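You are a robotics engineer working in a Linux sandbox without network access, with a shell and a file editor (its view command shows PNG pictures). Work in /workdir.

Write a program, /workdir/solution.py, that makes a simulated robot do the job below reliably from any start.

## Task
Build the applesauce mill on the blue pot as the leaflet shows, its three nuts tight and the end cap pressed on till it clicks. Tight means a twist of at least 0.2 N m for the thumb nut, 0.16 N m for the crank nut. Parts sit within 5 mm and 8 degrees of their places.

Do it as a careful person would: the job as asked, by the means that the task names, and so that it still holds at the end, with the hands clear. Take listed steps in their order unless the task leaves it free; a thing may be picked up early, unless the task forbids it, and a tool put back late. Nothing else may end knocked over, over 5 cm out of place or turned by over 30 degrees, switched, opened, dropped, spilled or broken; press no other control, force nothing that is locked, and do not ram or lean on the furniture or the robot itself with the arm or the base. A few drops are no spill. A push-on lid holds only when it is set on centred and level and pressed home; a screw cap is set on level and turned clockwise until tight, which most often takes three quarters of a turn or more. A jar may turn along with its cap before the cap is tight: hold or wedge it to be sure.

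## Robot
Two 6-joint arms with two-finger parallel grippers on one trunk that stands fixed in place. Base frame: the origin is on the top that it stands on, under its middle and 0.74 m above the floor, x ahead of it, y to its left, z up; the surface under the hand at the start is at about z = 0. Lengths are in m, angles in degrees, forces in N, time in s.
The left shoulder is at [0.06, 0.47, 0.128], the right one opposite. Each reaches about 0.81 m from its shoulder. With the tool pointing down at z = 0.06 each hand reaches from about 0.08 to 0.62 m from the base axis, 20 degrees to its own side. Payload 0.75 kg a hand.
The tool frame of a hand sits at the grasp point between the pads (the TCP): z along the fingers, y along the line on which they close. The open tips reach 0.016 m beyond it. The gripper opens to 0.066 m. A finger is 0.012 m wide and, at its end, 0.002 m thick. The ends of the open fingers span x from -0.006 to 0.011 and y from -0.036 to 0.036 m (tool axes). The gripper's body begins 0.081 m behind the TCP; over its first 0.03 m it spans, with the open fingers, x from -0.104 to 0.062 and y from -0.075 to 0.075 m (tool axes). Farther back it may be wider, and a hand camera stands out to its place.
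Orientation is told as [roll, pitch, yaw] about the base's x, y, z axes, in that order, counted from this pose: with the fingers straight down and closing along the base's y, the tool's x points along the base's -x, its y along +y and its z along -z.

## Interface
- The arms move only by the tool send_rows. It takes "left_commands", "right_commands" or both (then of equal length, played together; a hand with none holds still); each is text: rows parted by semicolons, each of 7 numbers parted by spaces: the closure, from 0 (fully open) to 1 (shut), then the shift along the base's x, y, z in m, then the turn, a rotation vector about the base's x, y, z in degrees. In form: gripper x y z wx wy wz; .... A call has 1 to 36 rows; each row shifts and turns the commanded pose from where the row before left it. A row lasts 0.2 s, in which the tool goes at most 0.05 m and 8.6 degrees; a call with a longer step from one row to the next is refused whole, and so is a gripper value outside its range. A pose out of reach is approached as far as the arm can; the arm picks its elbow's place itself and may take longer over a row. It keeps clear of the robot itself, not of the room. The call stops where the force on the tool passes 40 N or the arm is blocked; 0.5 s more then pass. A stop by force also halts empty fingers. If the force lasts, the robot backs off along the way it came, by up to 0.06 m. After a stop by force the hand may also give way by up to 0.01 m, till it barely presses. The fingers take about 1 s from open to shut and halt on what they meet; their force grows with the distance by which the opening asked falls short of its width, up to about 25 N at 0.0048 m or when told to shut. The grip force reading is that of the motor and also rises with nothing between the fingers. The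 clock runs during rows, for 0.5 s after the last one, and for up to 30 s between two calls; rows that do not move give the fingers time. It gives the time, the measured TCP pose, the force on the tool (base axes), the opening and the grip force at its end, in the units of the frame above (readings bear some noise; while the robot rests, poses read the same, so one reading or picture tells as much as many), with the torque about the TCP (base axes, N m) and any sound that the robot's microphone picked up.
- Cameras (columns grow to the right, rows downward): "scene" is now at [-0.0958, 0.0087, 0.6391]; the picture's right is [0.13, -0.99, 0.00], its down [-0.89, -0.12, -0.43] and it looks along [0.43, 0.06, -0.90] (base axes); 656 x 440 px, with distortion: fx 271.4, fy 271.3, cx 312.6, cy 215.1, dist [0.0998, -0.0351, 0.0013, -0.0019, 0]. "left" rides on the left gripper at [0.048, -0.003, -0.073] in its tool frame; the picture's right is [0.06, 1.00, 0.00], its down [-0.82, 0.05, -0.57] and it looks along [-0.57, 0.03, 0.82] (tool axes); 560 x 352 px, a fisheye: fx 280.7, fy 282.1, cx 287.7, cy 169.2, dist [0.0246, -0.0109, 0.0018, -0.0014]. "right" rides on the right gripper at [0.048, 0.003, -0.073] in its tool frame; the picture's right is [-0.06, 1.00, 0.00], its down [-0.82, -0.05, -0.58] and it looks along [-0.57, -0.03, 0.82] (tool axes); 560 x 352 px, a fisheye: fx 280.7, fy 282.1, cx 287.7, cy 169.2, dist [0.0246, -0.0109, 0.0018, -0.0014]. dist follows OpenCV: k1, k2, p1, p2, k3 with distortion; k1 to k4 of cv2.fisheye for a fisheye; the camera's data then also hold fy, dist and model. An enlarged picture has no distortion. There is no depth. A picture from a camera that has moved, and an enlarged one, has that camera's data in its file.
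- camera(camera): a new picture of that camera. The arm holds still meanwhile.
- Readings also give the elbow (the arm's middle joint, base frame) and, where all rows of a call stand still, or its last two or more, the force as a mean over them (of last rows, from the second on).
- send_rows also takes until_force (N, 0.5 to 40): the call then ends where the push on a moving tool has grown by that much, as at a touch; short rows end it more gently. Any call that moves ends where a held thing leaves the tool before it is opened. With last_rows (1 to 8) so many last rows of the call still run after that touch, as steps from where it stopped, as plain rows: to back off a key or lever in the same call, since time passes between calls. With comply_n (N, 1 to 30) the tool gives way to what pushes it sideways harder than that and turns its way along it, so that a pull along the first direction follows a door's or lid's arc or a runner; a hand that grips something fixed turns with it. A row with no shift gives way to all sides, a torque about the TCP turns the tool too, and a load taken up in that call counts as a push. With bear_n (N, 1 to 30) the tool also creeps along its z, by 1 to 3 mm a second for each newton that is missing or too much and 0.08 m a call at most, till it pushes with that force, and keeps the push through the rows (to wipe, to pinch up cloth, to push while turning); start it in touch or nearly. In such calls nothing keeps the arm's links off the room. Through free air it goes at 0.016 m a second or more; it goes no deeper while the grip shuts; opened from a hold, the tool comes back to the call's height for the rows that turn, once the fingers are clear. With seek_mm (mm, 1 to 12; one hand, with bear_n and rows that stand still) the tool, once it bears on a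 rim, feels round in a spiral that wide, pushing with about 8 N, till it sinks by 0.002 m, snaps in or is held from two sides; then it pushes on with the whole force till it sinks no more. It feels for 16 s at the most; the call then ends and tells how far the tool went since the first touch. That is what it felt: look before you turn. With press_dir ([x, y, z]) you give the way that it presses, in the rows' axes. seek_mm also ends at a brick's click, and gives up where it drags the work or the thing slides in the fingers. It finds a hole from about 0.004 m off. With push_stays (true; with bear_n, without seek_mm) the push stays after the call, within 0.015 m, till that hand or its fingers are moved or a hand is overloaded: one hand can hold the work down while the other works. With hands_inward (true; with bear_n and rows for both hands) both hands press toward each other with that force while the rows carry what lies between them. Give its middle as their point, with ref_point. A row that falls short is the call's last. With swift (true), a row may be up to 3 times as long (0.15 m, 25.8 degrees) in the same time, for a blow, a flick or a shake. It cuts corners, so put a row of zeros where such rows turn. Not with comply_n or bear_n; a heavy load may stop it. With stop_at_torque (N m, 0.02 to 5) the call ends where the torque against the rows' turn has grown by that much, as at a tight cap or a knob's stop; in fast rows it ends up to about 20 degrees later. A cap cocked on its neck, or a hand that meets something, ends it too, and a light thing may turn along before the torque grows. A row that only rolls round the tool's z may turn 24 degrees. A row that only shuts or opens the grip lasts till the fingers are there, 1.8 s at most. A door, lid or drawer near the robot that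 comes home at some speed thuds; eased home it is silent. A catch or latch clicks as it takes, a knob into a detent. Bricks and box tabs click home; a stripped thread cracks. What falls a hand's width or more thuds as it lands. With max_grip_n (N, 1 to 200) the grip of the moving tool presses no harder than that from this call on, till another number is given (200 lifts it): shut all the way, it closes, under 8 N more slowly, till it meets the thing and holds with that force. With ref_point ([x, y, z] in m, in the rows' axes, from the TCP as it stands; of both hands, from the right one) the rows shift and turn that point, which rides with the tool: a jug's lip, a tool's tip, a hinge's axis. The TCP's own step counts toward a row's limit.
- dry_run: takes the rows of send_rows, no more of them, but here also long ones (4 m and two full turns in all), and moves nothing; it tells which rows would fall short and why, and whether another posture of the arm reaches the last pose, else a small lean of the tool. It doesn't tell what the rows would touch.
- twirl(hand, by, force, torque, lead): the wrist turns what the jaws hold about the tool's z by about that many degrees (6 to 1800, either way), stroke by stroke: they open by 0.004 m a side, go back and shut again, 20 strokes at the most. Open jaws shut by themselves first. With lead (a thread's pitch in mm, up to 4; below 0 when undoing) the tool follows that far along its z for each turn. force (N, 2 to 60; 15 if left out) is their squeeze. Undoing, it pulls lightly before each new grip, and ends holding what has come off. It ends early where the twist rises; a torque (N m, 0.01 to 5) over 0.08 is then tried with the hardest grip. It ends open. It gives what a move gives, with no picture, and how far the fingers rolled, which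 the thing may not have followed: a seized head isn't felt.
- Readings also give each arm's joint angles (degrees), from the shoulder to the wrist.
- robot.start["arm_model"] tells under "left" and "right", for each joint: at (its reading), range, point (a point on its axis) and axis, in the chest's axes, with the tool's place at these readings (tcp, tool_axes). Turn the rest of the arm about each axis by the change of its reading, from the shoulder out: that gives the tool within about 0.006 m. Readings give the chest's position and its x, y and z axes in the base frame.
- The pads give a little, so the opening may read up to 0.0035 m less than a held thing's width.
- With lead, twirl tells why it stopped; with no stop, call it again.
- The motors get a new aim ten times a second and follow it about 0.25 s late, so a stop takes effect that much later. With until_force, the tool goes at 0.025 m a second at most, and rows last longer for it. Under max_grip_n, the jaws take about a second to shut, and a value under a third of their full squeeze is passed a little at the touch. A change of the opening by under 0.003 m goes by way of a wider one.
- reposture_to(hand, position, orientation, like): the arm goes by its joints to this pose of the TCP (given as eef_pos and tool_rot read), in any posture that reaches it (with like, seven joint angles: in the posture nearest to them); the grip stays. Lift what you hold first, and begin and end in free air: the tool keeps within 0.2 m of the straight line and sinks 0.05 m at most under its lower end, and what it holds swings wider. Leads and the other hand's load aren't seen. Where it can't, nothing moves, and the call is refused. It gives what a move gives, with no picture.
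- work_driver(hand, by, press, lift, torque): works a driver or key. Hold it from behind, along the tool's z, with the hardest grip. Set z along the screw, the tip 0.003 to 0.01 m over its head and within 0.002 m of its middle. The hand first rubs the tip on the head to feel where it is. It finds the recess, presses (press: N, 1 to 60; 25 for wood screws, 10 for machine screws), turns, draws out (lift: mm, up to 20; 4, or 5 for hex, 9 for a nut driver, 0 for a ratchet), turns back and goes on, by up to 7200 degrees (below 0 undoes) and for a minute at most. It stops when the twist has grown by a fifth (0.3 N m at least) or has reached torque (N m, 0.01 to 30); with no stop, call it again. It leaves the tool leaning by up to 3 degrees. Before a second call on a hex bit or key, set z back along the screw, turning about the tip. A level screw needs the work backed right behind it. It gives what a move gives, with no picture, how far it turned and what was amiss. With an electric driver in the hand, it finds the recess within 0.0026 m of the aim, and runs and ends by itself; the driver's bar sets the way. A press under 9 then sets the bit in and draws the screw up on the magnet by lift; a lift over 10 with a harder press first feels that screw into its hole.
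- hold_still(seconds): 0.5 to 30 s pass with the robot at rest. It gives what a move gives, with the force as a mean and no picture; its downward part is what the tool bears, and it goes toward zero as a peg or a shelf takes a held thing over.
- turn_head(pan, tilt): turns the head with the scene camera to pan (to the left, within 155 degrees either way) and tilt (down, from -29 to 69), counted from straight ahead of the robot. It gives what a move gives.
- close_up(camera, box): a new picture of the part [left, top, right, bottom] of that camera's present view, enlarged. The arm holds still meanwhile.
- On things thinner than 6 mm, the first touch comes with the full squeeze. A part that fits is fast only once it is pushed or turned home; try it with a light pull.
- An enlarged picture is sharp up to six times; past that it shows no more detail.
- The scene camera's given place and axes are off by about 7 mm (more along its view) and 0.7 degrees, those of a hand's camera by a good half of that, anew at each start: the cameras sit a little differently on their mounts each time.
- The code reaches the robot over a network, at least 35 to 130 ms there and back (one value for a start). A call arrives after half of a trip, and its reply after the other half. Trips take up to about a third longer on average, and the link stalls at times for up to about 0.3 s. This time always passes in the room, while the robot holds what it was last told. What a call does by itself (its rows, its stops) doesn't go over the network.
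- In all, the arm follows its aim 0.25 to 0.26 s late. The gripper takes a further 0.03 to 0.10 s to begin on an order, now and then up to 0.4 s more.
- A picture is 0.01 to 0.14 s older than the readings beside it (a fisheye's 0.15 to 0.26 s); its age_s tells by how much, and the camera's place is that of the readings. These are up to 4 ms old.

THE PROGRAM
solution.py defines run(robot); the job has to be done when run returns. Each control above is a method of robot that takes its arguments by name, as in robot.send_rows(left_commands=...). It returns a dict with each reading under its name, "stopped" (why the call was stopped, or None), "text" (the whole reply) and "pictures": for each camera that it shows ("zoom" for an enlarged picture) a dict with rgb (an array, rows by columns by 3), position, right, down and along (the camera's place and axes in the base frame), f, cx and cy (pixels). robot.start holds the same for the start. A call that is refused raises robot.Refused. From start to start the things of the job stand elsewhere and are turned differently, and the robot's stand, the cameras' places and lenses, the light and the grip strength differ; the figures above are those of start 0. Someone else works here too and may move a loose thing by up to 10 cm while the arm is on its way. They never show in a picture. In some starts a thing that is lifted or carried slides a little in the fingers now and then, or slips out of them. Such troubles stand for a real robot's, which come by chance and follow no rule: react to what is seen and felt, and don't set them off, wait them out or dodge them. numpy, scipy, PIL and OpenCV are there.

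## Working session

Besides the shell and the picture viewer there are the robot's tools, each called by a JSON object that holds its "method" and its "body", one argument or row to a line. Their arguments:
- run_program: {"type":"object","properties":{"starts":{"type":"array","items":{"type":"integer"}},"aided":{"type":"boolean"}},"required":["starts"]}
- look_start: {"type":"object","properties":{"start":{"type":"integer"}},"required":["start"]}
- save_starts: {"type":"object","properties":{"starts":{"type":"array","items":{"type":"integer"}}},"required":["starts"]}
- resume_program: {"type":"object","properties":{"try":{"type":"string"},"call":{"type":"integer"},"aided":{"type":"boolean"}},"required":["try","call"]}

Start 0 reads:
time_s: 0.0
left_eef_pos: [0.3091, 0.1733, 0.2928]
left_tool_rot: [0.5, 0.4, -0.1]
left_ft_force: [-0.3, -0.7, -0.1]
left_ft_torque: [-0.04, -0.01, 0.03]
left_opening: 0.066
left_gripper_force: 0.1
left_joint angles: [50.0, 7.7, 0.0, 67.8, 0.0, 105.2, 49.8]
left_elbow: [0.1241, 0.3941, 0.4171]
right_eef_pos: [0.3518, -0.0423, 0.2297]
right_tool_rot: [-0.6, 0.5, 0.1]
right_ft_force: [-0.8, -1.1, -0.5]
right_ft_torque: [0.03, -0.02, 0.0]
right_opening: 0.066
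right_gripper_force: 0.1
right_joint angles: [55.7, 41.9, 0.0, 25.0, 0.1, 113.9, 55.6]
right_elbow: [0.1979, -0.268, 0.312]
chest position: [0.0, 0.0001, 0.1281]
chest axes: [[1.0, -0.0002, 0.0], [0.0002, 1.0, 0.0], [0.0, 0.0, 1.0]]
head pan, tilt: [7.7, 64.6]
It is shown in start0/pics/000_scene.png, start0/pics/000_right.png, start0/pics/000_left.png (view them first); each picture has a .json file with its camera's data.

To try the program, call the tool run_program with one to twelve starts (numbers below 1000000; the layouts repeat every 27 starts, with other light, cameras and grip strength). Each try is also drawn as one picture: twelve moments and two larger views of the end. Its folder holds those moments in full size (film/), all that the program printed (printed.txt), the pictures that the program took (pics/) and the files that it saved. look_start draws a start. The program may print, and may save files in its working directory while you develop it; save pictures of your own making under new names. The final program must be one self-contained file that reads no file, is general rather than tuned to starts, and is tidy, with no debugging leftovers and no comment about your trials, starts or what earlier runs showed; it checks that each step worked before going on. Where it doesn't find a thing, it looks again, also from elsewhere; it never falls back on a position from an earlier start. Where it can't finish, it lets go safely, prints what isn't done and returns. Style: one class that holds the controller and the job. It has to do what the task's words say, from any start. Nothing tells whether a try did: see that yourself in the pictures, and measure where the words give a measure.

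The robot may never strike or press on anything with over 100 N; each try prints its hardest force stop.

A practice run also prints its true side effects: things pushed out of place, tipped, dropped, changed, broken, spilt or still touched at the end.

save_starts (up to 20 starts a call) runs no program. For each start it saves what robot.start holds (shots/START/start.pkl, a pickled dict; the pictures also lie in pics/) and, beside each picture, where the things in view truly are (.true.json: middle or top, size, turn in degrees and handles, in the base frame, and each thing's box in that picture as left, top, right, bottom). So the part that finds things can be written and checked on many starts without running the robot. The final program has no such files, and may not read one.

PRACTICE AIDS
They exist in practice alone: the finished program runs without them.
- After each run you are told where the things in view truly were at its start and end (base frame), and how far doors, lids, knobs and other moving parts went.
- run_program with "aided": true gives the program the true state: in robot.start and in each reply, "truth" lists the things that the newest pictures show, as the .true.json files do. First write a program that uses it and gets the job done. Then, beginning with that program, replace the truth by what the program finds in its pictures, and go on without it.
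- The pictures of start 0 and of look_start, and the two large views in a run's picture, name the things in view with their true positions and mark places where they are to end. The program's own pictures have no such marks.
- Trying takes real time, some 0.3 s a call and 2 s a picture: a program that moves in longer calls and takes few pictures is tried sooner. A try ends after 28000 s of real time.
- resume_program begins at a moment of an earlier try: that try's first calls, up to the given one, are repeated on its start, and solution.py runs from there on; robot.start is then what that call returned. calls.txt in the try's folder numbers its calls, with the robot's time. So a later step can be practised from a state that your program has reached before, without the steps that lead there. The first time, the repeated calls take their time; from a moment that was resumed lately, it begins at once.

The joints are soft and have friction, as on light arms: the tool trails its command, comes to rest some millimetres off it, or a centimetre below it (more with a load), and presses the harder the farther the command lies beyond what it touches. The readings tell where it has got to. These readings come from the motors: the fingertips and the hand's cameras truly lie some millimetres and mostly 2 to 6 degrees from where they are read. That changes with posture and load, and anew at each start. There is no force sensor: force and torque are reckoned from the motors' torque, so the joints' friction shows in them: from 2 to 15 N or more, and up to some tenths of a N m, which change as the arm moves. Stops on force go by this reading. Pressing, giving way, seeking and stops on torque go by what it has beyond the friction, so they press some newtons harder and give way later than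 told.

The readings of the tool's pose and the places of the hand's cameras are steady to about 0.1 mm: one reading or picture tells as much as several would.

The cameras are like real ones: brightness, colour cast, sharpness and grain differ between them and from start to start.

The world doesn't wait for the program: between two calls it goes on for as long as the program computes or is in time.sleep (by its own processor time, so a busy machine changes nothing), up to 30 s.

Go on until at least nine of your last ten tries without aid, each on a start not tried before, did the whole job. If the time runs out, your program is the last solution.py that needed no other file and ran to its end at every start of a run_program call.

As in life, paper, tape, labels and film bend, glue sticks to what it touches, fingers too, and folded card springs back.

```bash
cd /workdir; ls -laR . | head -50; nproc; free -g; python3 -c "import cv2, numpy, scipy; print(cv2.__version__, numpy.__version__, scipy.__version__)"
```

```text
.:
total 16
drwxr-xr-x  4 agent agent 4096 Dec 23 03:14 .
drwxr-xr-x 22 root  root  4096 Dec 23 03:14 ..
drwxr-xr-x  2 agent agent 4096 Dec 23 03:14 pics
drwxr-xr-x  3 agent agent 4096 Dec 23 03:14 start0

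./pics:
total 8
drwxr-xr-x 2 agent agent 4096 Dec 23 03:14 .
drwxr-xr-x 4 agent agent 4096 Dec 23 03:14 ..

./start0:
total 12
drwxr-xr-x 3 agent agent 4096 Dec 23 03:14 .
drwxr-xr-x 4 agent agent 4096 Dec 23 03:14 ..
drwxr-xr-x 2 agent agent 4096 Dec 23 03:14 pics

./start0/pics:
total 1000
drwxr-xr-x 2 agent agent   4096 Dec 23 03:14 .
drwxr-xr-x 3 agent agent   4096 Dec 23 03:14 ..
-rw-r--r-- 1 agent agent    274 Jan  1  1970 000_left.json
-rw-r--r-- 1 agent agent 322040 Jan  1  1970 000_left.png
-rw-r--r-- 1 agent agent    278 Jan  1  1970 000_right.json
-rw-r--r-- 1 agent agent 257756 Jan  1  1970 000_right.png
-rw-r--r-- 1 agent agent    276 Jan  1  1970 000_scene.json
-rw-r--r-- 1 agent agent 421536 Jan  1  1970 000_scene.png
2
               total        used        free      shared  buff/cache   available
Mem:               3           0           3           0           0           3
Swap:              0           0           0
4.12.0 2.3.5 1.16.1
```

View /workdir/start0/pics/000_scene.png

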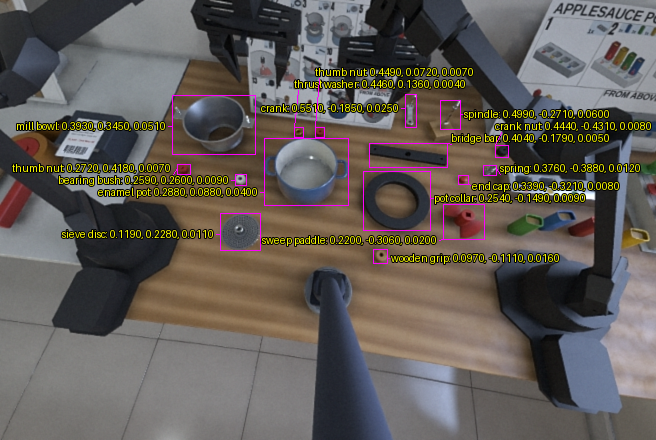

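View /workdir/start0/pics/000_right.png

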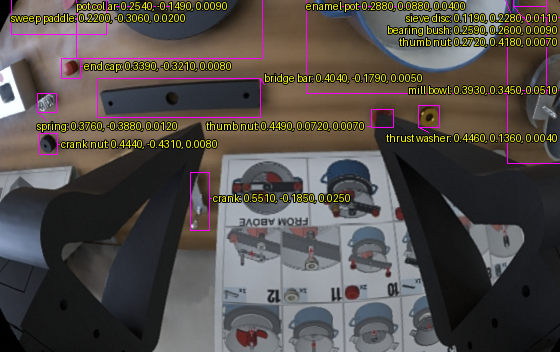

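View /workdir/start0/pics/000_left.png

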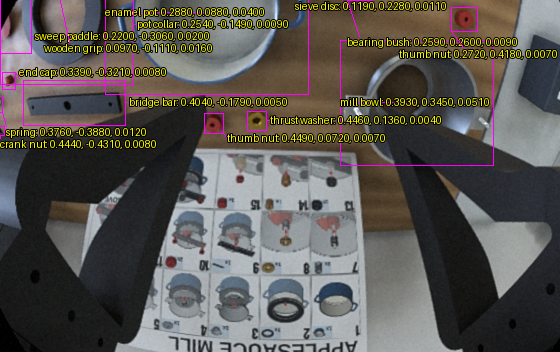

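{"method": "save_starts", "body": {
  "starts": [0,1,2,3,4,5,6,7,8,9,10,11,12,13,14,15,16,17,18,19]
}}

```text
shots/0: start.pkl, pics/000_scene.true.json, pics/000_right.true.json, pics/000_left.true.json
shots/1: start.pkl, pics/000_scene.true.json, pics/000_right.true.json, pics/000_left.true.json
shots/2: start.pkl, pics/000_scene.true.json, pics/000_right.true.json, pics/000_left.true.json
shots/3: start.pkl, pics/000_scene.true.json, pics/000_right.true.json, pics/000_left.true.json
shots/4: start.pkl, pics/000_scene.true.json, pics/000_right.true.json, pics/000_left.true.json
shots/5: start.pkl, pics/000_scene.true.json, pics/000_right.true.json, pics/000_left.true.json
shots/6: start.pkl, pics/000_scene.true.json, pics/000_right.true.json, pics/000_left.true.json
shots/7: start.pkl, pics/000_scene.true.json, pics/000_right.true.json, pics/000_left.true.json
shots/8: start.pkl, pics/000_scene.true.json, pics/000_right.true.json, pics/000_left.true.json
shots/9: start.pkl, pics/000_scene.true.json, pics/000_right.true.json, pics/000_left.true.json
shots/10: start.pkl, pics/000_scene.true.json, pics/000_right.true.json, pics/000_left.true.json
shots/11: start.pkl, pics/000_scene.true.json, pics/000_right.true.json, pics/000_left.true.json
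shots/12: start.pkl, pics/000_scene.true.json, pics/000_right.true.json, pics/000_left.true.json
shots/13: start.pkl, pics/000_scene.true.json, pics/000_right.true.json, pics/000_left.true.json
shots/14: start.pkl, pics/000_scene.true.json, pics/000_right.true.json, pics/000_left.true.json
shots/15: start.pkl, pics/000_scene.true.json, pics/000_right.true.json, pics/000_left.true.json
shots/16: start.pkl, pics/000_scene.true.json, pics/000_right.true.json, pics/000_left.true.json
shots/17: start.pkl, pics/000_scene.true.json, pics/000_right.true.json, pics/000_left.true.json
shots/18: start.pkl, pics/000_scene.true.json, pics/000_right.true.json, pics/000_left.true.json
shots/19: start.pkl, pics/000_scene.true.json, pics/000_right.true.json, pics/000_left.true.json
```

{"method": "look_start", "body": {
  "start": 1
}}

```text
time_s: 0.0
left_eef_pos: [0.3462, 0.419, 0.2954]
left_tool_rot: [0.1, 0.3, 0.1]
left_ft_force: [-0.2, 0.2, -0.3]
left_ft_torque: [-0.03, 0.01, 0.04]
left_opening: 0.066
left_gripper_force: 0.0
left_joint angles: [10.1, -11.5, 0.0, 89.7, 0.0, 102.2, 10.2]
left_elbow: [0.0579, 0.47, 0.4341]
right_eef_pos: [0.3961, -0.4697, 0.2043]
right_tool_rot: [-0.1, 0.5, -0.1]
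right_ft_force: [-0.2, 0.2, -0.4]
right_ft_torque: [0.01, -0.02, -0.02]
right_opening: 0.066
right_gripper_force: 0.0
right_joint angles: [0.1, -3.9, 0.0, 99.1, -0.1, 85.4, 0.1]
right_elbow: [0.099, -0.47, 0.4311]
chest position: [-0.0002, 0.0, 0.1279]
chest axes: [[1.0, 0.0, 0.0], [0.0, 1.0, 0.0], [0.0, 0.0, 1.0]]
head pan, tilt: [2.7, 59.4]
pictures: runs/002_start1/pics/000_scene.png, runs/002_start1/pics/000_right.png, runs/002_start1/pics/000_left.png
```

```bash
cd /workdir; cat start0/pics/*.json; ls shots shots/0 shots/0/pics; cat shots/0/pics/*scene.true.json
```

```text
{"position": [0.2616, 0.1696, 0.3654], "right": [-0.0571, 0.9984, 0.0088], "down": [0.8201, 0.042, 0.5706], "along": [0.5693, 0.0399, -0.8212], "f": 280.7, "cx": 287.7, "cy": 169.2, "fy": 282.1, "dist": [0.0246, -0.0109, 0.0018, -0.0014], "model": "fisheye", "age_s": 0.189}{"position": [0.3059, -0.0384, 0.3028], "right": [0.0588, 0.9982, -0.0122], "down": [0.8202, -0.0413, 0.5705], "along": [0.5691, -0.0435, -0.8211], "f": 280.7, "cx": 287.7, "cy": 169.2, "fy": 282.1, "dist": [0.0246, -0.0109, 0.0018, -0.0014], "model": "fisheye", "age_s": 0.187}{"position": [-0.0958, 0.0087, 0.6391], "right": [0.1337, -0.991, 0.0], "down": [-0.8949, -0.1207, -0.4297], "along": [0.4258, 0.0574, -0.903], "f": 271.4, "cx": 312.6, "cy": 215.1, "fy": 271.3, "dist": [0.0998, -0.0351, 0.0013, -0.0019, 0], "model": "radial", "age_s": 0.029}shots:
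0
1
10
11
12
13
14
15
16
17
18
19
2
3
4
5
6
7
8
9

shots/0:
pics
start.pkl

shots/0/pics:
000_left.json
000_left.png
000_left.true.json
000_right.json
000_right.png
000_right.true.json
000_scene.json
000_scene.png
000_scene.true.json
{"time_s": 0.0, "things": [{"name": "enamel pot", "centre": [0.288, 0.088, 0.04], "size": [0.213, 0.154, 0.08], "yaw": -85.0, "tilt": 0, "foot_top_z": [0.0, 0.08], "box": [264, 138, 348, 205]}, {"name": "pot collar", "centre": [0.254, -0.149, 0.009], "size": [0.164, 0.164, 0.018], "yaw": -99.0, "tilt": 0, "foot_top_z": [0.0, 0.018], "box": [363, 171, 430, 230]}, {"name": "mill bowl", "centre": [0.393, 0.345, 0.051], "size": [0.208, 0.156, 0.101], "yaw": -90.0, "tilt": 0, "foot_top_z": [0.0, 0.101], "box": [172, 95, 255, 154]}, {"name": "sieve disc", "centre": [0.119, 0.228, 0.011], "size": [0.095, 0.095, 0.022], "yaw": -102.0, "tilt": 0, "foot_top_z": [0.0, 0.022], "box": [220, 213, 260, 250]}, {"name": "spindle", "centre": [0.499, -0.271, 0.06], "size": [0.011, 0.011, 0.109], "yaw": -70.0, "tilt": 0, "foot_top_z": [0.005, 0.114], "box": [440, 100, 460, 129]}, {"name": "sweep paddle", "centre": [0.22, -0.306, 0.02], "size": [0.09, 0.09, 0.04], "yaw": 174.0, "tilt": 0, "foot_top_z": [0.0, 0.04], "box": [443, 204, 484, 239]}, {"name": "spring", "centre": [0.376, -0.388, 0.012], "size": [0.018, 0.018, 0.023], "yaw": -32.0, "tilt": 0, "foot_top_z": [0.0, 0.023], "box": [483, 165, 496, 175]}, {"name": "thrust washer", "centre": [0.446, 0.136, 0.004], "size": [0.026, 0.026, 0.007], "yaw": 20.0, "tilt": 0, "foot_top_z": [0.0, 0.007], "box": [294, 127, 303, 137]}, {"name": "bridge bar", "centre": [0.404, -0.179, 0.005], "size": [0.208, 0.032, 0.01], "yaw": -94.0, "tilt": 0, "foot_top_z": [0.0, 0.01], "box": [369, 143, 447, 167]}, {"name": "bearing bush",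 "centre": [0.259, 0.26, 0.009], "size": [0.026, 0.026, 0.018], "yaw": -37.0, "tilt": 0, "foot_top_z": [0.0, 0.018], "box": [235, 174, 246, 185]}, {"name": "crank", "centre": [0.551, -0.185, 0.025], "size": [0.082, 0.022, 0.05], "yaw": -1.0, "tilt": 0, "foot_top_z": [0.0, 0.05], "box": [405, 94, 416, 127]}, {"name": "wooden grip", "centre": [0.097, -0.111, 0.016], "size": [0.027, 0.026, 0.031], "yaw": -53.0, "tilt": 0, "foot_top_z": [0.0, 0.031], "box": [373, 249, 387, 263]}, {"name": "thumb nut", "centre": [0.272, 0.418, 0.007], "size": [0.026, 0.026, 0.014], "yaw": 120.0, "tilt": 0, "foot_top_z": [0.0, 0.014], "box": [177, 164, 190, 174]}, {"name": "thumb nut", "centre": [0.449, 0.072, 0.007], "size": [0.026, 0.026, 0.014], "yaw": 147.0, "tilt": 0, "foot_top_z": [0.0, 0.014], "box": [315, 127, 324, 137]}, {"name": "crank nut", "centre": [0.444, -0.431, 0.008], "size": [0.028, 0.028, 0.015], "yaw": 45.0, "tilt": 0, "foot_top_z": [0.0, 0.015], "box": [495, 145, 508, 157]}, {"name": "end cap", "centre": [0.339, -0.321, 0.008], "size": [0.018, 0.018, 0.016], "yaw": 94.0, "tilt": 0, "foot_top_z": [0.0, 0.016], "box": [458, 175, 468, 184]}]}
```

View /workdir/runs/002_start1/pics/000_scene.png

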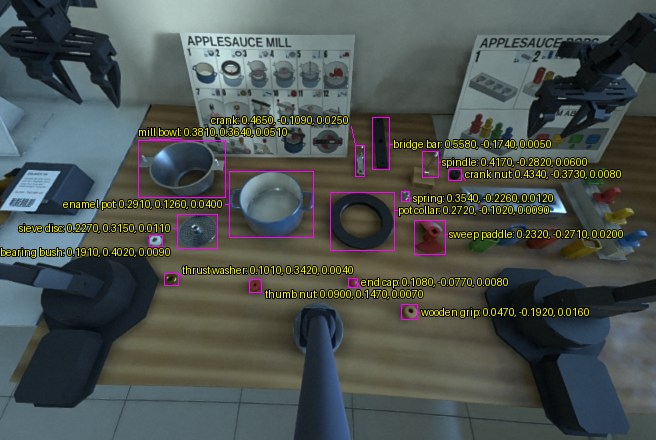

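{"method": "save_starts", "body": {
  "starts": [20,21,22,23,24,25,26,27,28,29,30,31,32,33,34,35,36,37,38,39]
}}

```text
shots/20: start.pkl, pics/000_scene.true.json, pics/000_right.true.json, pics/000_left.true.json
shots/21: start.pkl, pics/000_scene.true.json, pics/000_right.true.json, pics/000_left.true.json
shots/22: start.pkl, pics/000_scene.true.json, pics/000_right.true.json, pics/000_left.true.json
shots/23: start.pkl, pics/000_scene.true.json, pics/000_right.true.json, pics/000_left.true.json
shots/24: start.pkl, pics/000_scene.true.json, pics/000_right.true.json, pics/000_left.true.json
shots/25: start.pkl, pics/000_scene.true.json, pics/000_right.true.json, pics/000_left.true.json
shots/26: start.pkl, pics/000_scene.true.json, pics/000_right.true.json, pics/000_left.true.json
shots/27: start.pkl, pics/000_scene.true.json, pics/000_right.true.json, pics/000_left.true.json
shots/28: start.pkl, pics/000_scene.true.json, pics/000_right.true.json, pics/000_left.true.json
shots/29: start.pkl, pics/000_scene.true.json, pics/000_right.true.json, pics/000_left.true.json
shots/30: start.pkl, pics/000_scene.true.json, pics/000_right.true.json, pics/000_left.true.json
shots/31: start.pkl, pics/000_scene.true.json, pics/000_right.true.json, pics/000_left.true.json
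shots/32: start.pkl, pics/000_scene.true.json, pics/000_right.true.json, pics/000_left.true.json
shots/33: start.pkl, pics/000_scene.true.json, pics/000_right.true.json, pics/000_left.true.json
shots/34: start.pkl, pics/000_scene.true.json, pics/000_right.true.json, pics/000_left.true.json
shots/35: start.pkl, pics/000_scene.true.json, pics/000_right.true.json, pics/000_left.true.json
shots/36: start.pkl, pics/000_scene.true.json, pics/000_right.true.json, pics/000_left.true.json
shots/37: start.pkl, pics/000_scene.true.json, pics/000_right.true.json, pics/000_left.true.json
shots/38: start.pkl, pics/000_scene.true.json, pics/000_right.true.json, pics/000_left.true.json
shots/39: start.pkl, pics/000_scene.true.json, pics/000_right.true.json, pics/000_left.true.json
```

```bash
cd /workdir; mkdir -p v; cat > mont.py <<'E'
import sys, cv2, numpy as np
def mont(files, cols, out, scale=1.0, labels=None):
    ims=[]
    for i,f in enumerate(files):
        im=cv2.imread(f) if isinstance(f,str) else f.copy()
        im=cv2.resize(im,None,fx=scale,fy=scale,interpolation=cv2.INTER_AREA if scale<1 else cv2.INTER_CUBIC)
        lab=labels[i] if labels else (f if isinstance(f,str) else '')
        cv2.putText(im,lab[-34:],(4,14),0,0.45,(0,0,0),3);cv2.putText(im,lab[-34:],(4,14),0,0.45,(0,255,255),1)
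        ims.append(im)
    h=max(i.shape[0] for i in ims);w=max(i.shape[1] for i in ims)
    rows=(len(ims)+cols-1)//cols
    M=np.zeros((rows*h,cols*w,3),np.uint8)
    for k,i in enumerate(ims):
        M[k//cols*h:k//cols*h+i.shape[0],k%cols*w:k%cols*w+i.shape[1]]=i
    cv2.imwrite(out,M)
if __name__=='__main__':
    mont(sys.argv[4:],int(sys.argv[2]),sys.argv[1],float(sys.argv[3]))
E
python3 mont.py v/a.jpg 3 1 $(for i in 0 1 2 3 4 5 6 7 8; do echo shots/$i/pics/000_scene.png; done)
python3 - <<'E'
import pickle
s=pickle.load(open('/workdir/shots/0/start.pkl','rb'))
for k,v in s.items():
    if k!='pictures': print(k,':',v)
print({k:{a:(b if a!='rgb' else b.shape) for a,b in v.items()} for k,v in s['pictures'].items()})
E
```

```text
stopped : None
text : time_s: 0.0
left_eef_pos: [0.3091, 0.1733, 0.2928]
left_tool_rot: [0.5, 0.4, -0.1]
left_ft_force: [-0.3, -0.7, -0.1]
left_ft_torque: [-0.04, -0.01, 0.03]
left_opening: 0.066
left_gripper_force: 0.1
left_joint angles: [50.0, 7.7, 0.0, 67.8, 0.0, 105.2, 49.8]
left_elbow: [0.1241, 0.3941, 0.4171]
right_eef_pos: [0.3518, -0.0423, 0.2297]
right_tool_rot: [-0.6, 0.5, 0.1]
right_ft_force: [-0.8, -1.1, -0.5]
right_ft_torque: [0.03, -0.02, 0.0]
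right_opening: 0.066
right_gripper_force: 0.1
right_joint angles: [55.7, 41.9, 0.0, 25.0, 0.1, 113.9, 55.6]
right_elbow: [0.1979, -0.268, 0.312]
chest position: [0.0, 0.0001, 0.1281]
chest axes: [[1.0, -0.0002, 0.0], [0.0002, 1.0, 0.0], [0.0, 0.0, 1.0]]
head pan, tilt: [7.7, 64.6]
time_s : 0.0
left_eef_pos : [0.3091, 0.1733, 0.2928]
left_tool_rot : [0.5, 0.4, -0.1]
left_ft_force : [-0.3, -0.7, -0.1]
left_ft_torque : [-0.04, -0.01, 0.03]
left_opening : 0.066
left_gripper_force : 0.1
left_joint angles : [50.0, 7.7, 0.0, 67.8, 0.0, 105.2, 49.8]
left_elbow : [0.1241, 0.3941, 0.4171]
right_eef_pos : [0.3518, -0.0423, 0.2297]
right_tool_rot : [-0.6, 0.5, 0.1]
right_ft_force : [-0.8, -1.1, -0.5]
right_ft_torque : [0.03, -0.02, 0.0]
right_opening : 0.066
right_gripper_force : 0.1
right_joint angles : [55.7, 41.9, 0.0, 25.0, 0.1, 113.9, 55.6]
right_elbow : [0.1979, -0.268, 0.312]
chest position : [0.0, 0.0001, 0.1281]
chest axes : [[1.0, -0.0002, 0.0], [0.0002, 1.0, 0.0], [0.0, 0.0, 1.0]]
head pan, tilt : [7.7, 64.6]
arm_model : {'left': {'at': [49.96, 7.72, 0.0, 67.76, 0.02, 105.22, 49.84], 'range': [[-175.0, 175.0], [-104.0, 70.0], [0.0, 0.0], [2.0, 178.0], [-175.0, 175.0], [-105.0, 126.0], [-175.0, 175.0]], 'point': [[0.06, 0.47, -0.048], [0.06, 0.47, 0.0], [0.06, 0.47, 0.0], [0.1239, 0.394, 0.2893], [0.2485, 0.2457, 0.3394], [0.3107, 0.1716, 0.3645], [0.3099, 0.1726, 0.2598]], 'axis': [[0.0, 0.0, -1.0], [0.7656, 0.6433, 0.0], [0.0, 0.0, 0.0], [0.7656, 0.6433, 0.0], [-0.6228, 0.7412, -0.2506], [0.7657, 0.6433, -0.0004], [0.0082, -0.0092, 0.9999]], 'slides': [False, False, False, False, False, False, False], 'tcp': [0.3092, 0.1734, 0.1648], 'tool_axes': [[-1.0, 0.0014, 0.0074], [0.0015, 1.0, 0.0091], [-0.0074, 0.0092, -0.9999]]}, 'right': {'at': [55.7, 41.89, 0.0, 24.99, 0.06,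 113.92, 55.56], 'range': [[-175.0, 175.0], [-104.0, 70.0], [0.0, 0.0], [2.0, 178.0], [-175.0, 175.0], [-105.0, 126.0], [-175.0, 175.0]], 'point': [[0.06, -0.47, -0.048], [0.06, -0.47, 0.0], [0.06, -0.47, 0.0], [0.1979, -0.2679, 0.1836], [0.3015, -0.116, 0.2621], [0.3534, -0.04, 0.3014], [0.3525, -0.0411, 0.1966]], 'axis': [[0.0, 0.0, 1.0], [-0.8261, 0.5636, 0.0], [0.0, 0.0, 0.0], [-0.8261, 0.5636, 0.0], [0.5183, 0.7597, 0.3926], [-0.8263, 0.5633, 0.0009], [-0.0087, -0.0111, -0.9999]], 'slides': [False, False, False, False, False, False, False], 'tcp': [0.3517, -0.0422, 0.1016], 'tool_axes': [[-1.0, -0.002, 0.0079], [-0.0021, 0.9999, -0.0111], [-0.0079, -0.0111, -0.9999]]}}
{'scene': {'position': array([-0.0958,  0.0087,  0.6391]), 'right': array([ 0.1337, -0.991 ,  0.    ]), 'down': array([-0.8949, -0.1207, -0.4297]), 'along': array([ 0.4258,  0.0574, -0.903 ]), 'f': 271.4, 'cx': 312.6, 'cy': 215.1, 'fy': 271.3, 'dist': array([ 0.0998, -0.0351,  0.0013, -0.0019,  0.    ]), 'model': 'radial', 'age_s': 0.029, 'rgb': (440, 656, 3)}, 'right': {'position': array([ 0.3059, -0.0384,  0.3028]), 'right': array([ 0.0588,  0.9982, -0.0122]), 'down': array([ 0.8202, -0.0413,  0.5705]), 'along': array([ 0.5691, -0.0435, -0.8211]), 'f': 280.7, 'cx': 287.7, 'cy': 169.2, 'fy': 282.1, 'dist': array([ 0.0246, -0.0109,  0.0018, -0.0014]), 'model': 'fisheye', 'age_s': 0.187, 'rgb': (352, 560, 3)}, 'left': {'position': array([0.2616, 0.1696, 0.3654]), 'right': array([-0.0571,  0.9984,  0.0088]), 'down': array([0.8201, 0.042 , 0.5706]), 'along': array([ 0.5693,  0.0399, -0.8212]), 'f': 280.7, 'cx': 287.7, 'cy': 169.2, 'fy': 282.1, 'dist': array([ 0.0246, -0.0109,  0.0018, -0.0014]), 'model': 'fisheye', 'age_s': 0.189, 'rgb': (352, 560, 3)}}
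```

View /workdir/v/a.jpg

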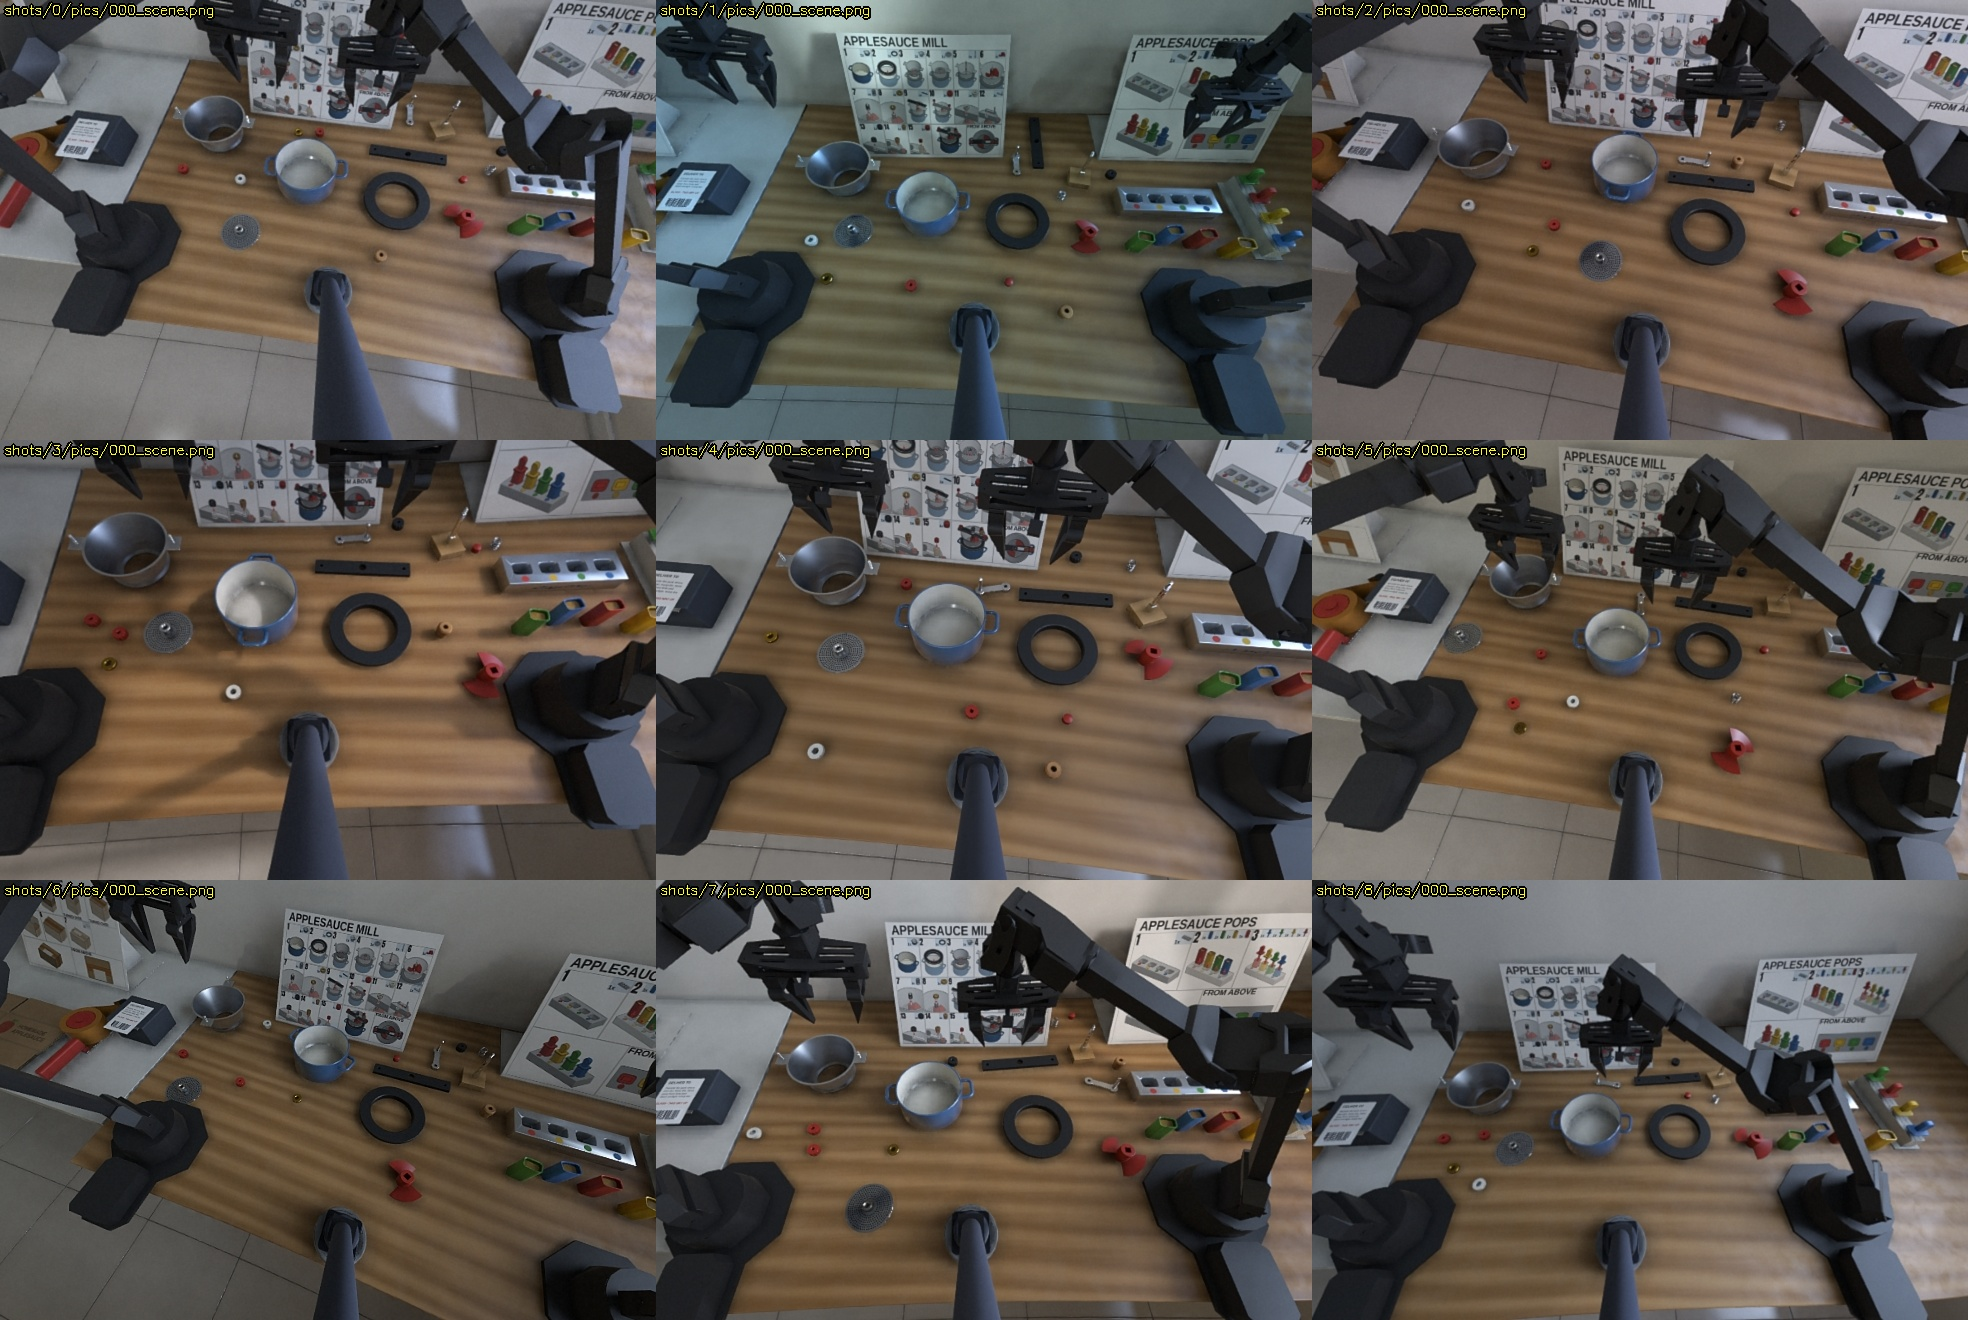

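```bash
cd /workdir; python3 - <<'E'
import json,collections,numpy as np
D=collections.defaultdict(list)
for s in range(27):
    seen={}
    for c in ['scene','left','right']:
        for t in json.load(open(f'shots/{s}/pics/000_{c}.true.json'))['things']:
            seen[(t['name'],tuple(t['centre']))]=t
    for t in seen.values(): D[t['name']].append((s,t))
for n,l in D.items():
    c=np.array([t['centre'] for s,t in l])
    print(n,len(l),c.min(0),c.max(0),set(tuple(t['size']) for s,t in l), set(t['tilt'] for s,t in l), set(k for s,t in l for k in t)-{'name','centre','size','yaw','tilt','box','foot_top_z'})
    if n in('enamel pot','mill bowl','bridge bar','crank','spindle','sweep paddle'): print('   yaw',[int(t['yaw']) for s,t in l])
E
cat > solution.py <<'E'
def run(robot):
    for x in (180,235,290):
        for y in (40,80,120):
            robot.close_up(camera='scene', box=[x,y,x+68,y+46])
    for t in robot.start['truth']:
        print(t)
        b=t['box']
        if isinstance(b,dict): b=b['scene']
        cx,cy=(b[0]+b[2])/2,(b[1]+b[3])/2
        w=max(40,(b[2]-b[0])*0.7)
        r=robot.close_up(camera='scene', box=[int(cx-w),int(cy-w*.67),int(cx+w),int(cy+w*.67)])
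    print(r.keys(), r['text'], {k:v for k,v in r['pictures']['zoom'].items() if k!='rgb'}, r['pictures']['zoom']['rgb'].shape)
E
```

```text
enamel pot 27 [0.15 0.05 0.04] [0.424 0.185 0.04 ] {(0.213, 0.154, 0.08)} {0} set()
   yaw [-85, -89, 178, -4, -90, -81, 72, -86, -96, 178, 2, -89, -87, -90, -90, 159, -12, -94, -90, -91, 92, -178, -96, -88, -88, -173, 20]
pot collar 27 [ 0.151 -0.166  0.009] [ 0.33  -0.045  0.009] {(0.164, 0.164, 0.018)} {0} set()
mill bowl 27 [0.349 0.31  0.051] [0.564 0.536 0.051] {(0.208, 0.156, 0.101)} {0} set()
   yaw [-90, -90, -94, -90, -90, -91, 9, -89, -93, 100, 96, -82, -90, -89, -86, -91, -91, 104, -90, -98, 88, -90, -94, 10, -1, -162, -88]
sieve disc 27 [0.051 0.067 0.011] [0.397 0.505 0.011] {(0.095, 0.095, 0.022)} {0} set()
spindle 26 [ 0.374 -0.362  0.06 ] [ 0.584 -0.159  0.06 ] {(0.011, 0.011, 0.109)} {0} set()
   yaw [-70, -100, -106, -77, -66, -90, -92, -85, -78, -90, -95, -88, -82, -90, -120, -74, -93, -81, -90, -96, -73, -98, -101, -82, -64, -61]
sweep paddle 27 [ 0.055 -0.35   0.02 ] [ 0.345 -0.103  0.02 ] {(0.09, 0.09, 0.04)} {0} set()
   yaw [174, 121, 129, 101, -8, -81, -30, -8, 1, 14, 18, -1, -81, -66, -176, -127, -174, 92, -99, 117, -36, -68, -115, 103, -167, -37, -101]
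spring 27 [ 0.2   -0.428  0.012] [ 0.616 -0.016  0.012] {(0.018, 0.018, 0.023)} {0} set()
thrust washer 27 [0.043 0.073 0.004] [0.463 0.537 0.004] {(0.026, 0.026, 0.007)} {0} set()
bridge bar 27 [ 0.377 -0.248  0.005] [ 0.558 -0.064  0.005] {(0.208, 0.032, 0.01)} {0} set()
   yaw [-94, 0, -89, -95, -90, -93, -89, -86, -87, -91, 176, -89, -101, -93, -94, -90, -89, -4, -89, -101, -88, -90, -89, -83, -98, -84, -90]
bearing bush 27 [0.026 0.019 0.009] [0.507 0.532 0.009] {(0.026, 0.026, 0.018)} {0} set()
crank 27 [ 0.168 -0.354  0.025] [0.64  0.23  0.025] {(0.082, 0.022, 0.05)} {0} set()
   yaw [-1, 0, -92, -87, 105, -175, 2, -113, 77, -152, 126, 67, 156, 78, -95, 3, -95, -3, 85, 166, -93, -90, -49, 151, -21, 91, -88]
wooden grip 26 [ 0.03  -0.403  0.016] [ 0.68  -0.013  0.016] {(0.027, 0.026, 0.031)} {0} set()
thumb nut 53 [0.033 0.02  0.007] [0.474 0.578 0.007] {(0.026, 0.026, 0.014)} {0} set()
crank nut 27 [ 0.147 -0.431  0.008] [0.63  0.118 0.008] {(0.028, 0.028, 0.015)} {0} set()
end cap 27 [ 0.024 -0.43   0.008] [0.606 0.042 0.008] {(0.018, 0.018, 0.016)} {0} set()
leaflet 2 [0.589 0.075 0.133] [0.593 0.093 0.133] {(0.42, 0.193, 0.265)} {0} set()
spindle holder 1 [ 0.466 -0.288  0.01 ] [ 0.466 -0.288  0.01 ] {(0.056, 0.056, 0.02)} {0} set()
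```

{"method": "run_program", "body": {
  "starts": [1],
  "aided": true
}}

```text
start 1: the program crashed; ended at 1 s after 9 calls; force stops 0; side effects: none; picture: runs/004_start1/film.png
truly, at the start (base frame, m): enamel pot middle [0.291, 0.126, 0.04], turned -89.0 degrees; pot collar middle [0.272, -0.102, 0.009], turned -94.0 degrees; mill bowl middle [0.381, 0.364, 0.051], turned -90.0 degrees; sieve disc middle [0.227, 0.315, 0.011], turned -79.0 degrees; spindle middle [0.417, -0.282, 0.06], turned -100.0 degrees; sweep paddle middle [0.232, -0.271, 0.02], turned 121.0 degrees; spring middle [0.354, -0.226, 0.012], turned 2.0 degrees; thrust washer middle [0.101, 0.342, 0.004], turned -151.0 degrees; bridge bar middle [0.558, -0.174, 0.005], turned 0.0 degrees; bearing bush middle [0.191, 0.402, 0.009], turned 162.0 degrees; crank middle [0.465, -0.109, 0.025], turned 0.0 degrees; wooden grip middle [0.047, -0.192, 0.016], turned 3.0 degrees; thumb nut middle [0.09, 0.147, 0.007], turned -8.0 degrees; thumb nut middle [0.414, 0.162, 0.007], turned 143.0 degrees; crank nut middle [0.434, -0.373, 0.008], turned -68.0 degrees; end cap middle [0.108, -0.077, 0.008], turned -160.0 degrees
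truly, at the end (base frame, m): enamel pot middle [0.291, 0.126, 0.04], turned -89.0 degrees; pot collar middle [0.272, -0.102, 0.009], turned -94.0 degrees; mill bowl middle [0.381, 0.364, 0.051], turned -90.0 degrees; sieve disc middle [0.227, 0.315, 0.011], turned -79.0 degrees; spindle middle [0.417, -0.282, 0.06], turned -100.0 degrees; sweep paddle middle [0.232, -0.271, 0.02], turned 121.0 degrees; spring middle [0.354, -0.226, 0.012], turned 2.0 degrees; thrust washer middle [0.101, 0.342, 0.004], turned -151.0 degrees; bridge bar middle [0.558, -0.174, 0.005], turned 0.0 degrees; bearing bush middle [0.191, 0.402, 0.009], turned 162.0 degrees; crank middle [0.465, -0.109, 0.025], turned 0.0 degrees; wooden grip middle [0.047, -0.192, 0.016], turned 3.0 degrees; thumb nut middle [0.09, 0.147, 0.007], turned -8.0 degrees; thumb nut middle [0.414, 0.162, 0.007], turned 143.0 degrees; crank nut middle [0.434, -0.373, 0.008], turned -68.0 degrees; end cap middle [0.108, -0.077, 0.008], turned -160.0 degrees
{'name': 'enamel pot', 'centre': [0.291, 0.126, 0.04], 'size': [0.213, 0.154, 0.08], 'yaw': -89.0, 'tilt': 0, 'foot_top_z': [0.0, 0.08]}
Traceback (most recent call last):
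  File "solution.py", line 7, in run
    b=t['box']
      ~^^^^^^^
KeyError: 'box'
```

```bash
cd /workdir; ls -R runs/004_start1; cat runs/004_start1/calls.txt; cat runs/004_start1/pics/001*.json; python3 mont.py v/a.jpg 3 1 $(for i in 1 4 7 2 5 8 3 6 9; do ls runs/004_start1/pics/00${i}_*.png; done)
```

```text
runs/004_start1:
calls.txt
film
film.png
pics
printed.txt
solution.py

runs/004_start1/film:
00_0s.png
01_0s.png
02_0s.png
03_0s.png
04_0s.png
05_0s.png
06_1s.png
07_1s.png
08_1s.png
09_1s.png
10_1s.png
11_1s.png

runs/004_start1/pics:
000_left.json
000_left.png
000_right.json
000_right.png
000_scene.json
000_scene.png
001_zoom.json
001_zoom.png
002_zoom.json
002_zoom.png
003_zoom.json
003_zoom.png
004_zoom.json
004_zoom.png
005_zoom.json
005_zoom.png
006_zoom.json
006_zoom.png
007_zoom.json
007_zoom.png
008_zoom.json
008_zoom.png
009_zoom.json
009_zoom.png
1 0.1 s close_up
2 0.2 s close_up
3 0.2 s close_up
4 0.3 s close_up
5 0.5 s close_up
6 0.5 s close_up
7 0.7 s close_up
8 0.8 s close_up
9 0.8 s close_up
{"position": [-0.0886, 0.0034, 0.6453], "right": [0.0479, -0.9989, 0.0], "down": [-0.8595, -0.0412, -0.5094], "along": [0.5088, 0.0244, -0.8605], "f": 2754.8, "cx": 1274.4, "cy": 1687.5, "age_s": 0.042}
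```

View /workdir/v/a.jpg

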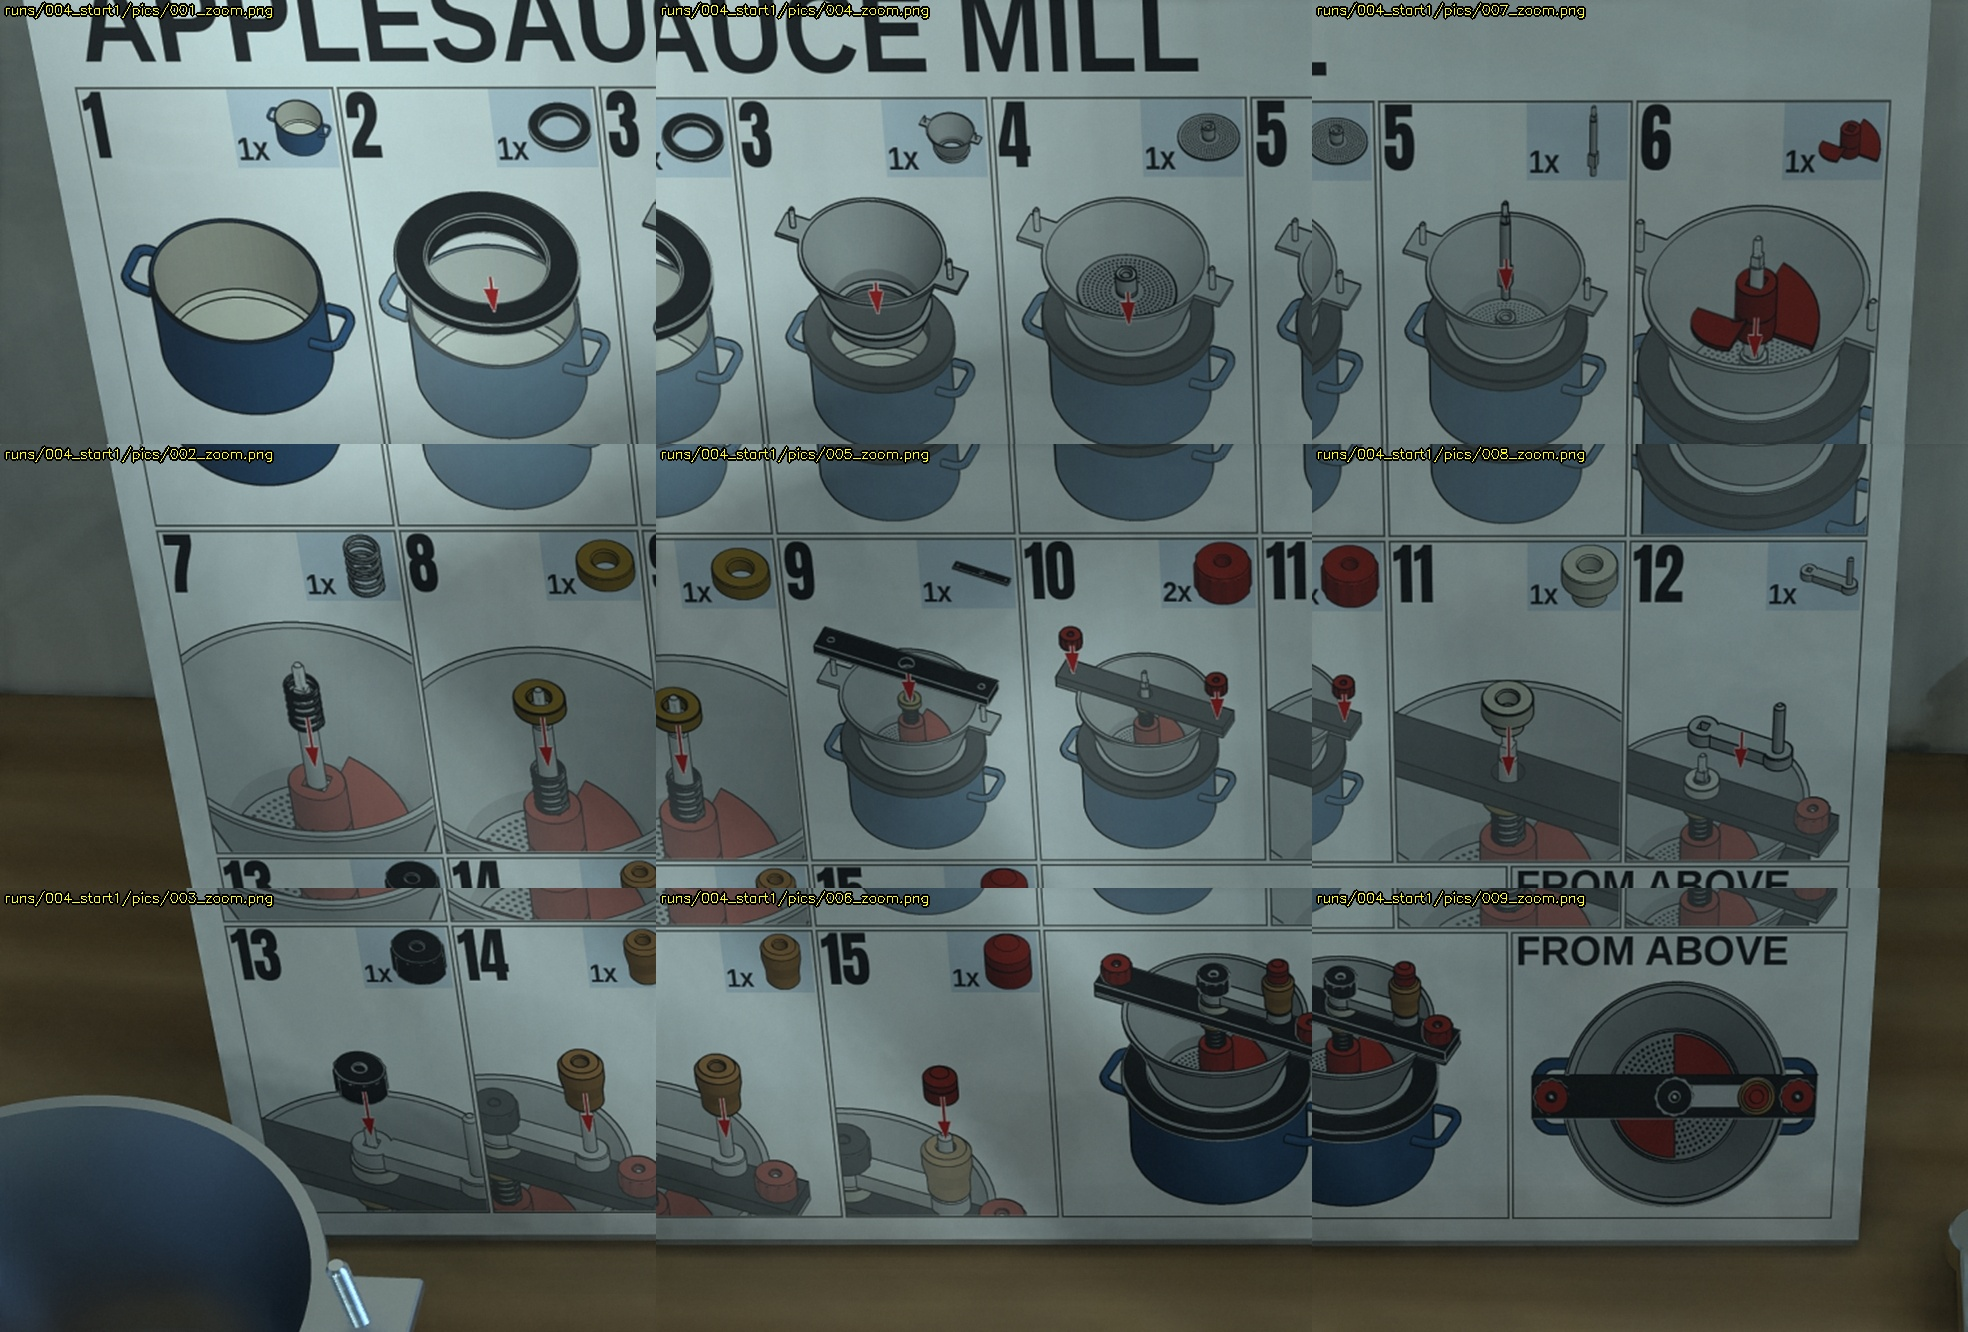

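```bash
cd /workdir; cat > solution.py <<'E'
import numpy as np, cv2, os, sys, time
def run(robot):
    print(os.getcwd(), os.listdir('.'), os.cpu_count(), sys.version)
    p=robot.start['pictures']['scene']
    R=np.array([p['right'],p['down'],p['along']])
    K=np.array([[p['f'],0,p['cx']],[0,p['fy'],p['cy']],[0,0,1]])
    for t in robot.start['truth']:
        c=R@(np.array(t['centre'])-p['position'])
        (cx,cy)=cv2.projectPoints(c[None],np.zeros(3),np.zeros(3),K,p['dist'])[0].ravel()
        w=max(30,max(t['size'])/c[2]*p['f']*0.7)
        t0=time.time()
        r=robot.close_up(camera='scene', box=[int(cx-w),int(cy-w*.67),int(cx+w),int(cy+w*.67)])
        print(t['name'],time.time()-t0)
    print(r.keys(), r['text'], {k:v for k,v in r['pictures']['zoom'].items() if k!='rgb'}, r['pictures']['zoom']['rgb'].shape)
    for box in ([0,0,656,440],[100,100,200,300],[100,100,400,150],[100.5,100.5,200.2,200.7]):
      for cam in ('scene','left'):
        try:
            r=robot.close_up(camera=cam, box=box)
            print(cam,box,{k:v for k,v in r['pictures']['zoom'].items() if k!='rgb'}, r['pictures']['zoom']['rgb'].shape)
        except robot.Refused as e: print(e)
    t0=time.time()
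    r=robot.send_rows(left_commands='0 0 0 -0.01 0 0 0')
    print(time.time()-t0,r['text'],r['pictures'].keys(), r.keys())
    t0=time.time()
    r=robot.hold_still(seconds=0.5)
    print(time.time()-t0,r['text'],r['pictures'].keys(), r.keys())
    t0=time.time()
    r=robot.turn_head(pan=0,tilt=50)
    print(time.time()-t0,r['text'],r['pictures'].keys(), r.keys())
    t0=time.time()
    r=robot.dry_run(left_commands='0 0 0 -0.01 0 0 0;0 0.9 0 0 0 0 0')
    print(time.time()-t0,r['text'],r['pictures'].keys(), r.keys())
    t0=time.time()
    r=robot.camera(camera='left')
    print(time.time()-t0,r['text'],r['pictures'].keys(), r.keys())
    print(r['truth'])
E
```

```text
(no output)
```

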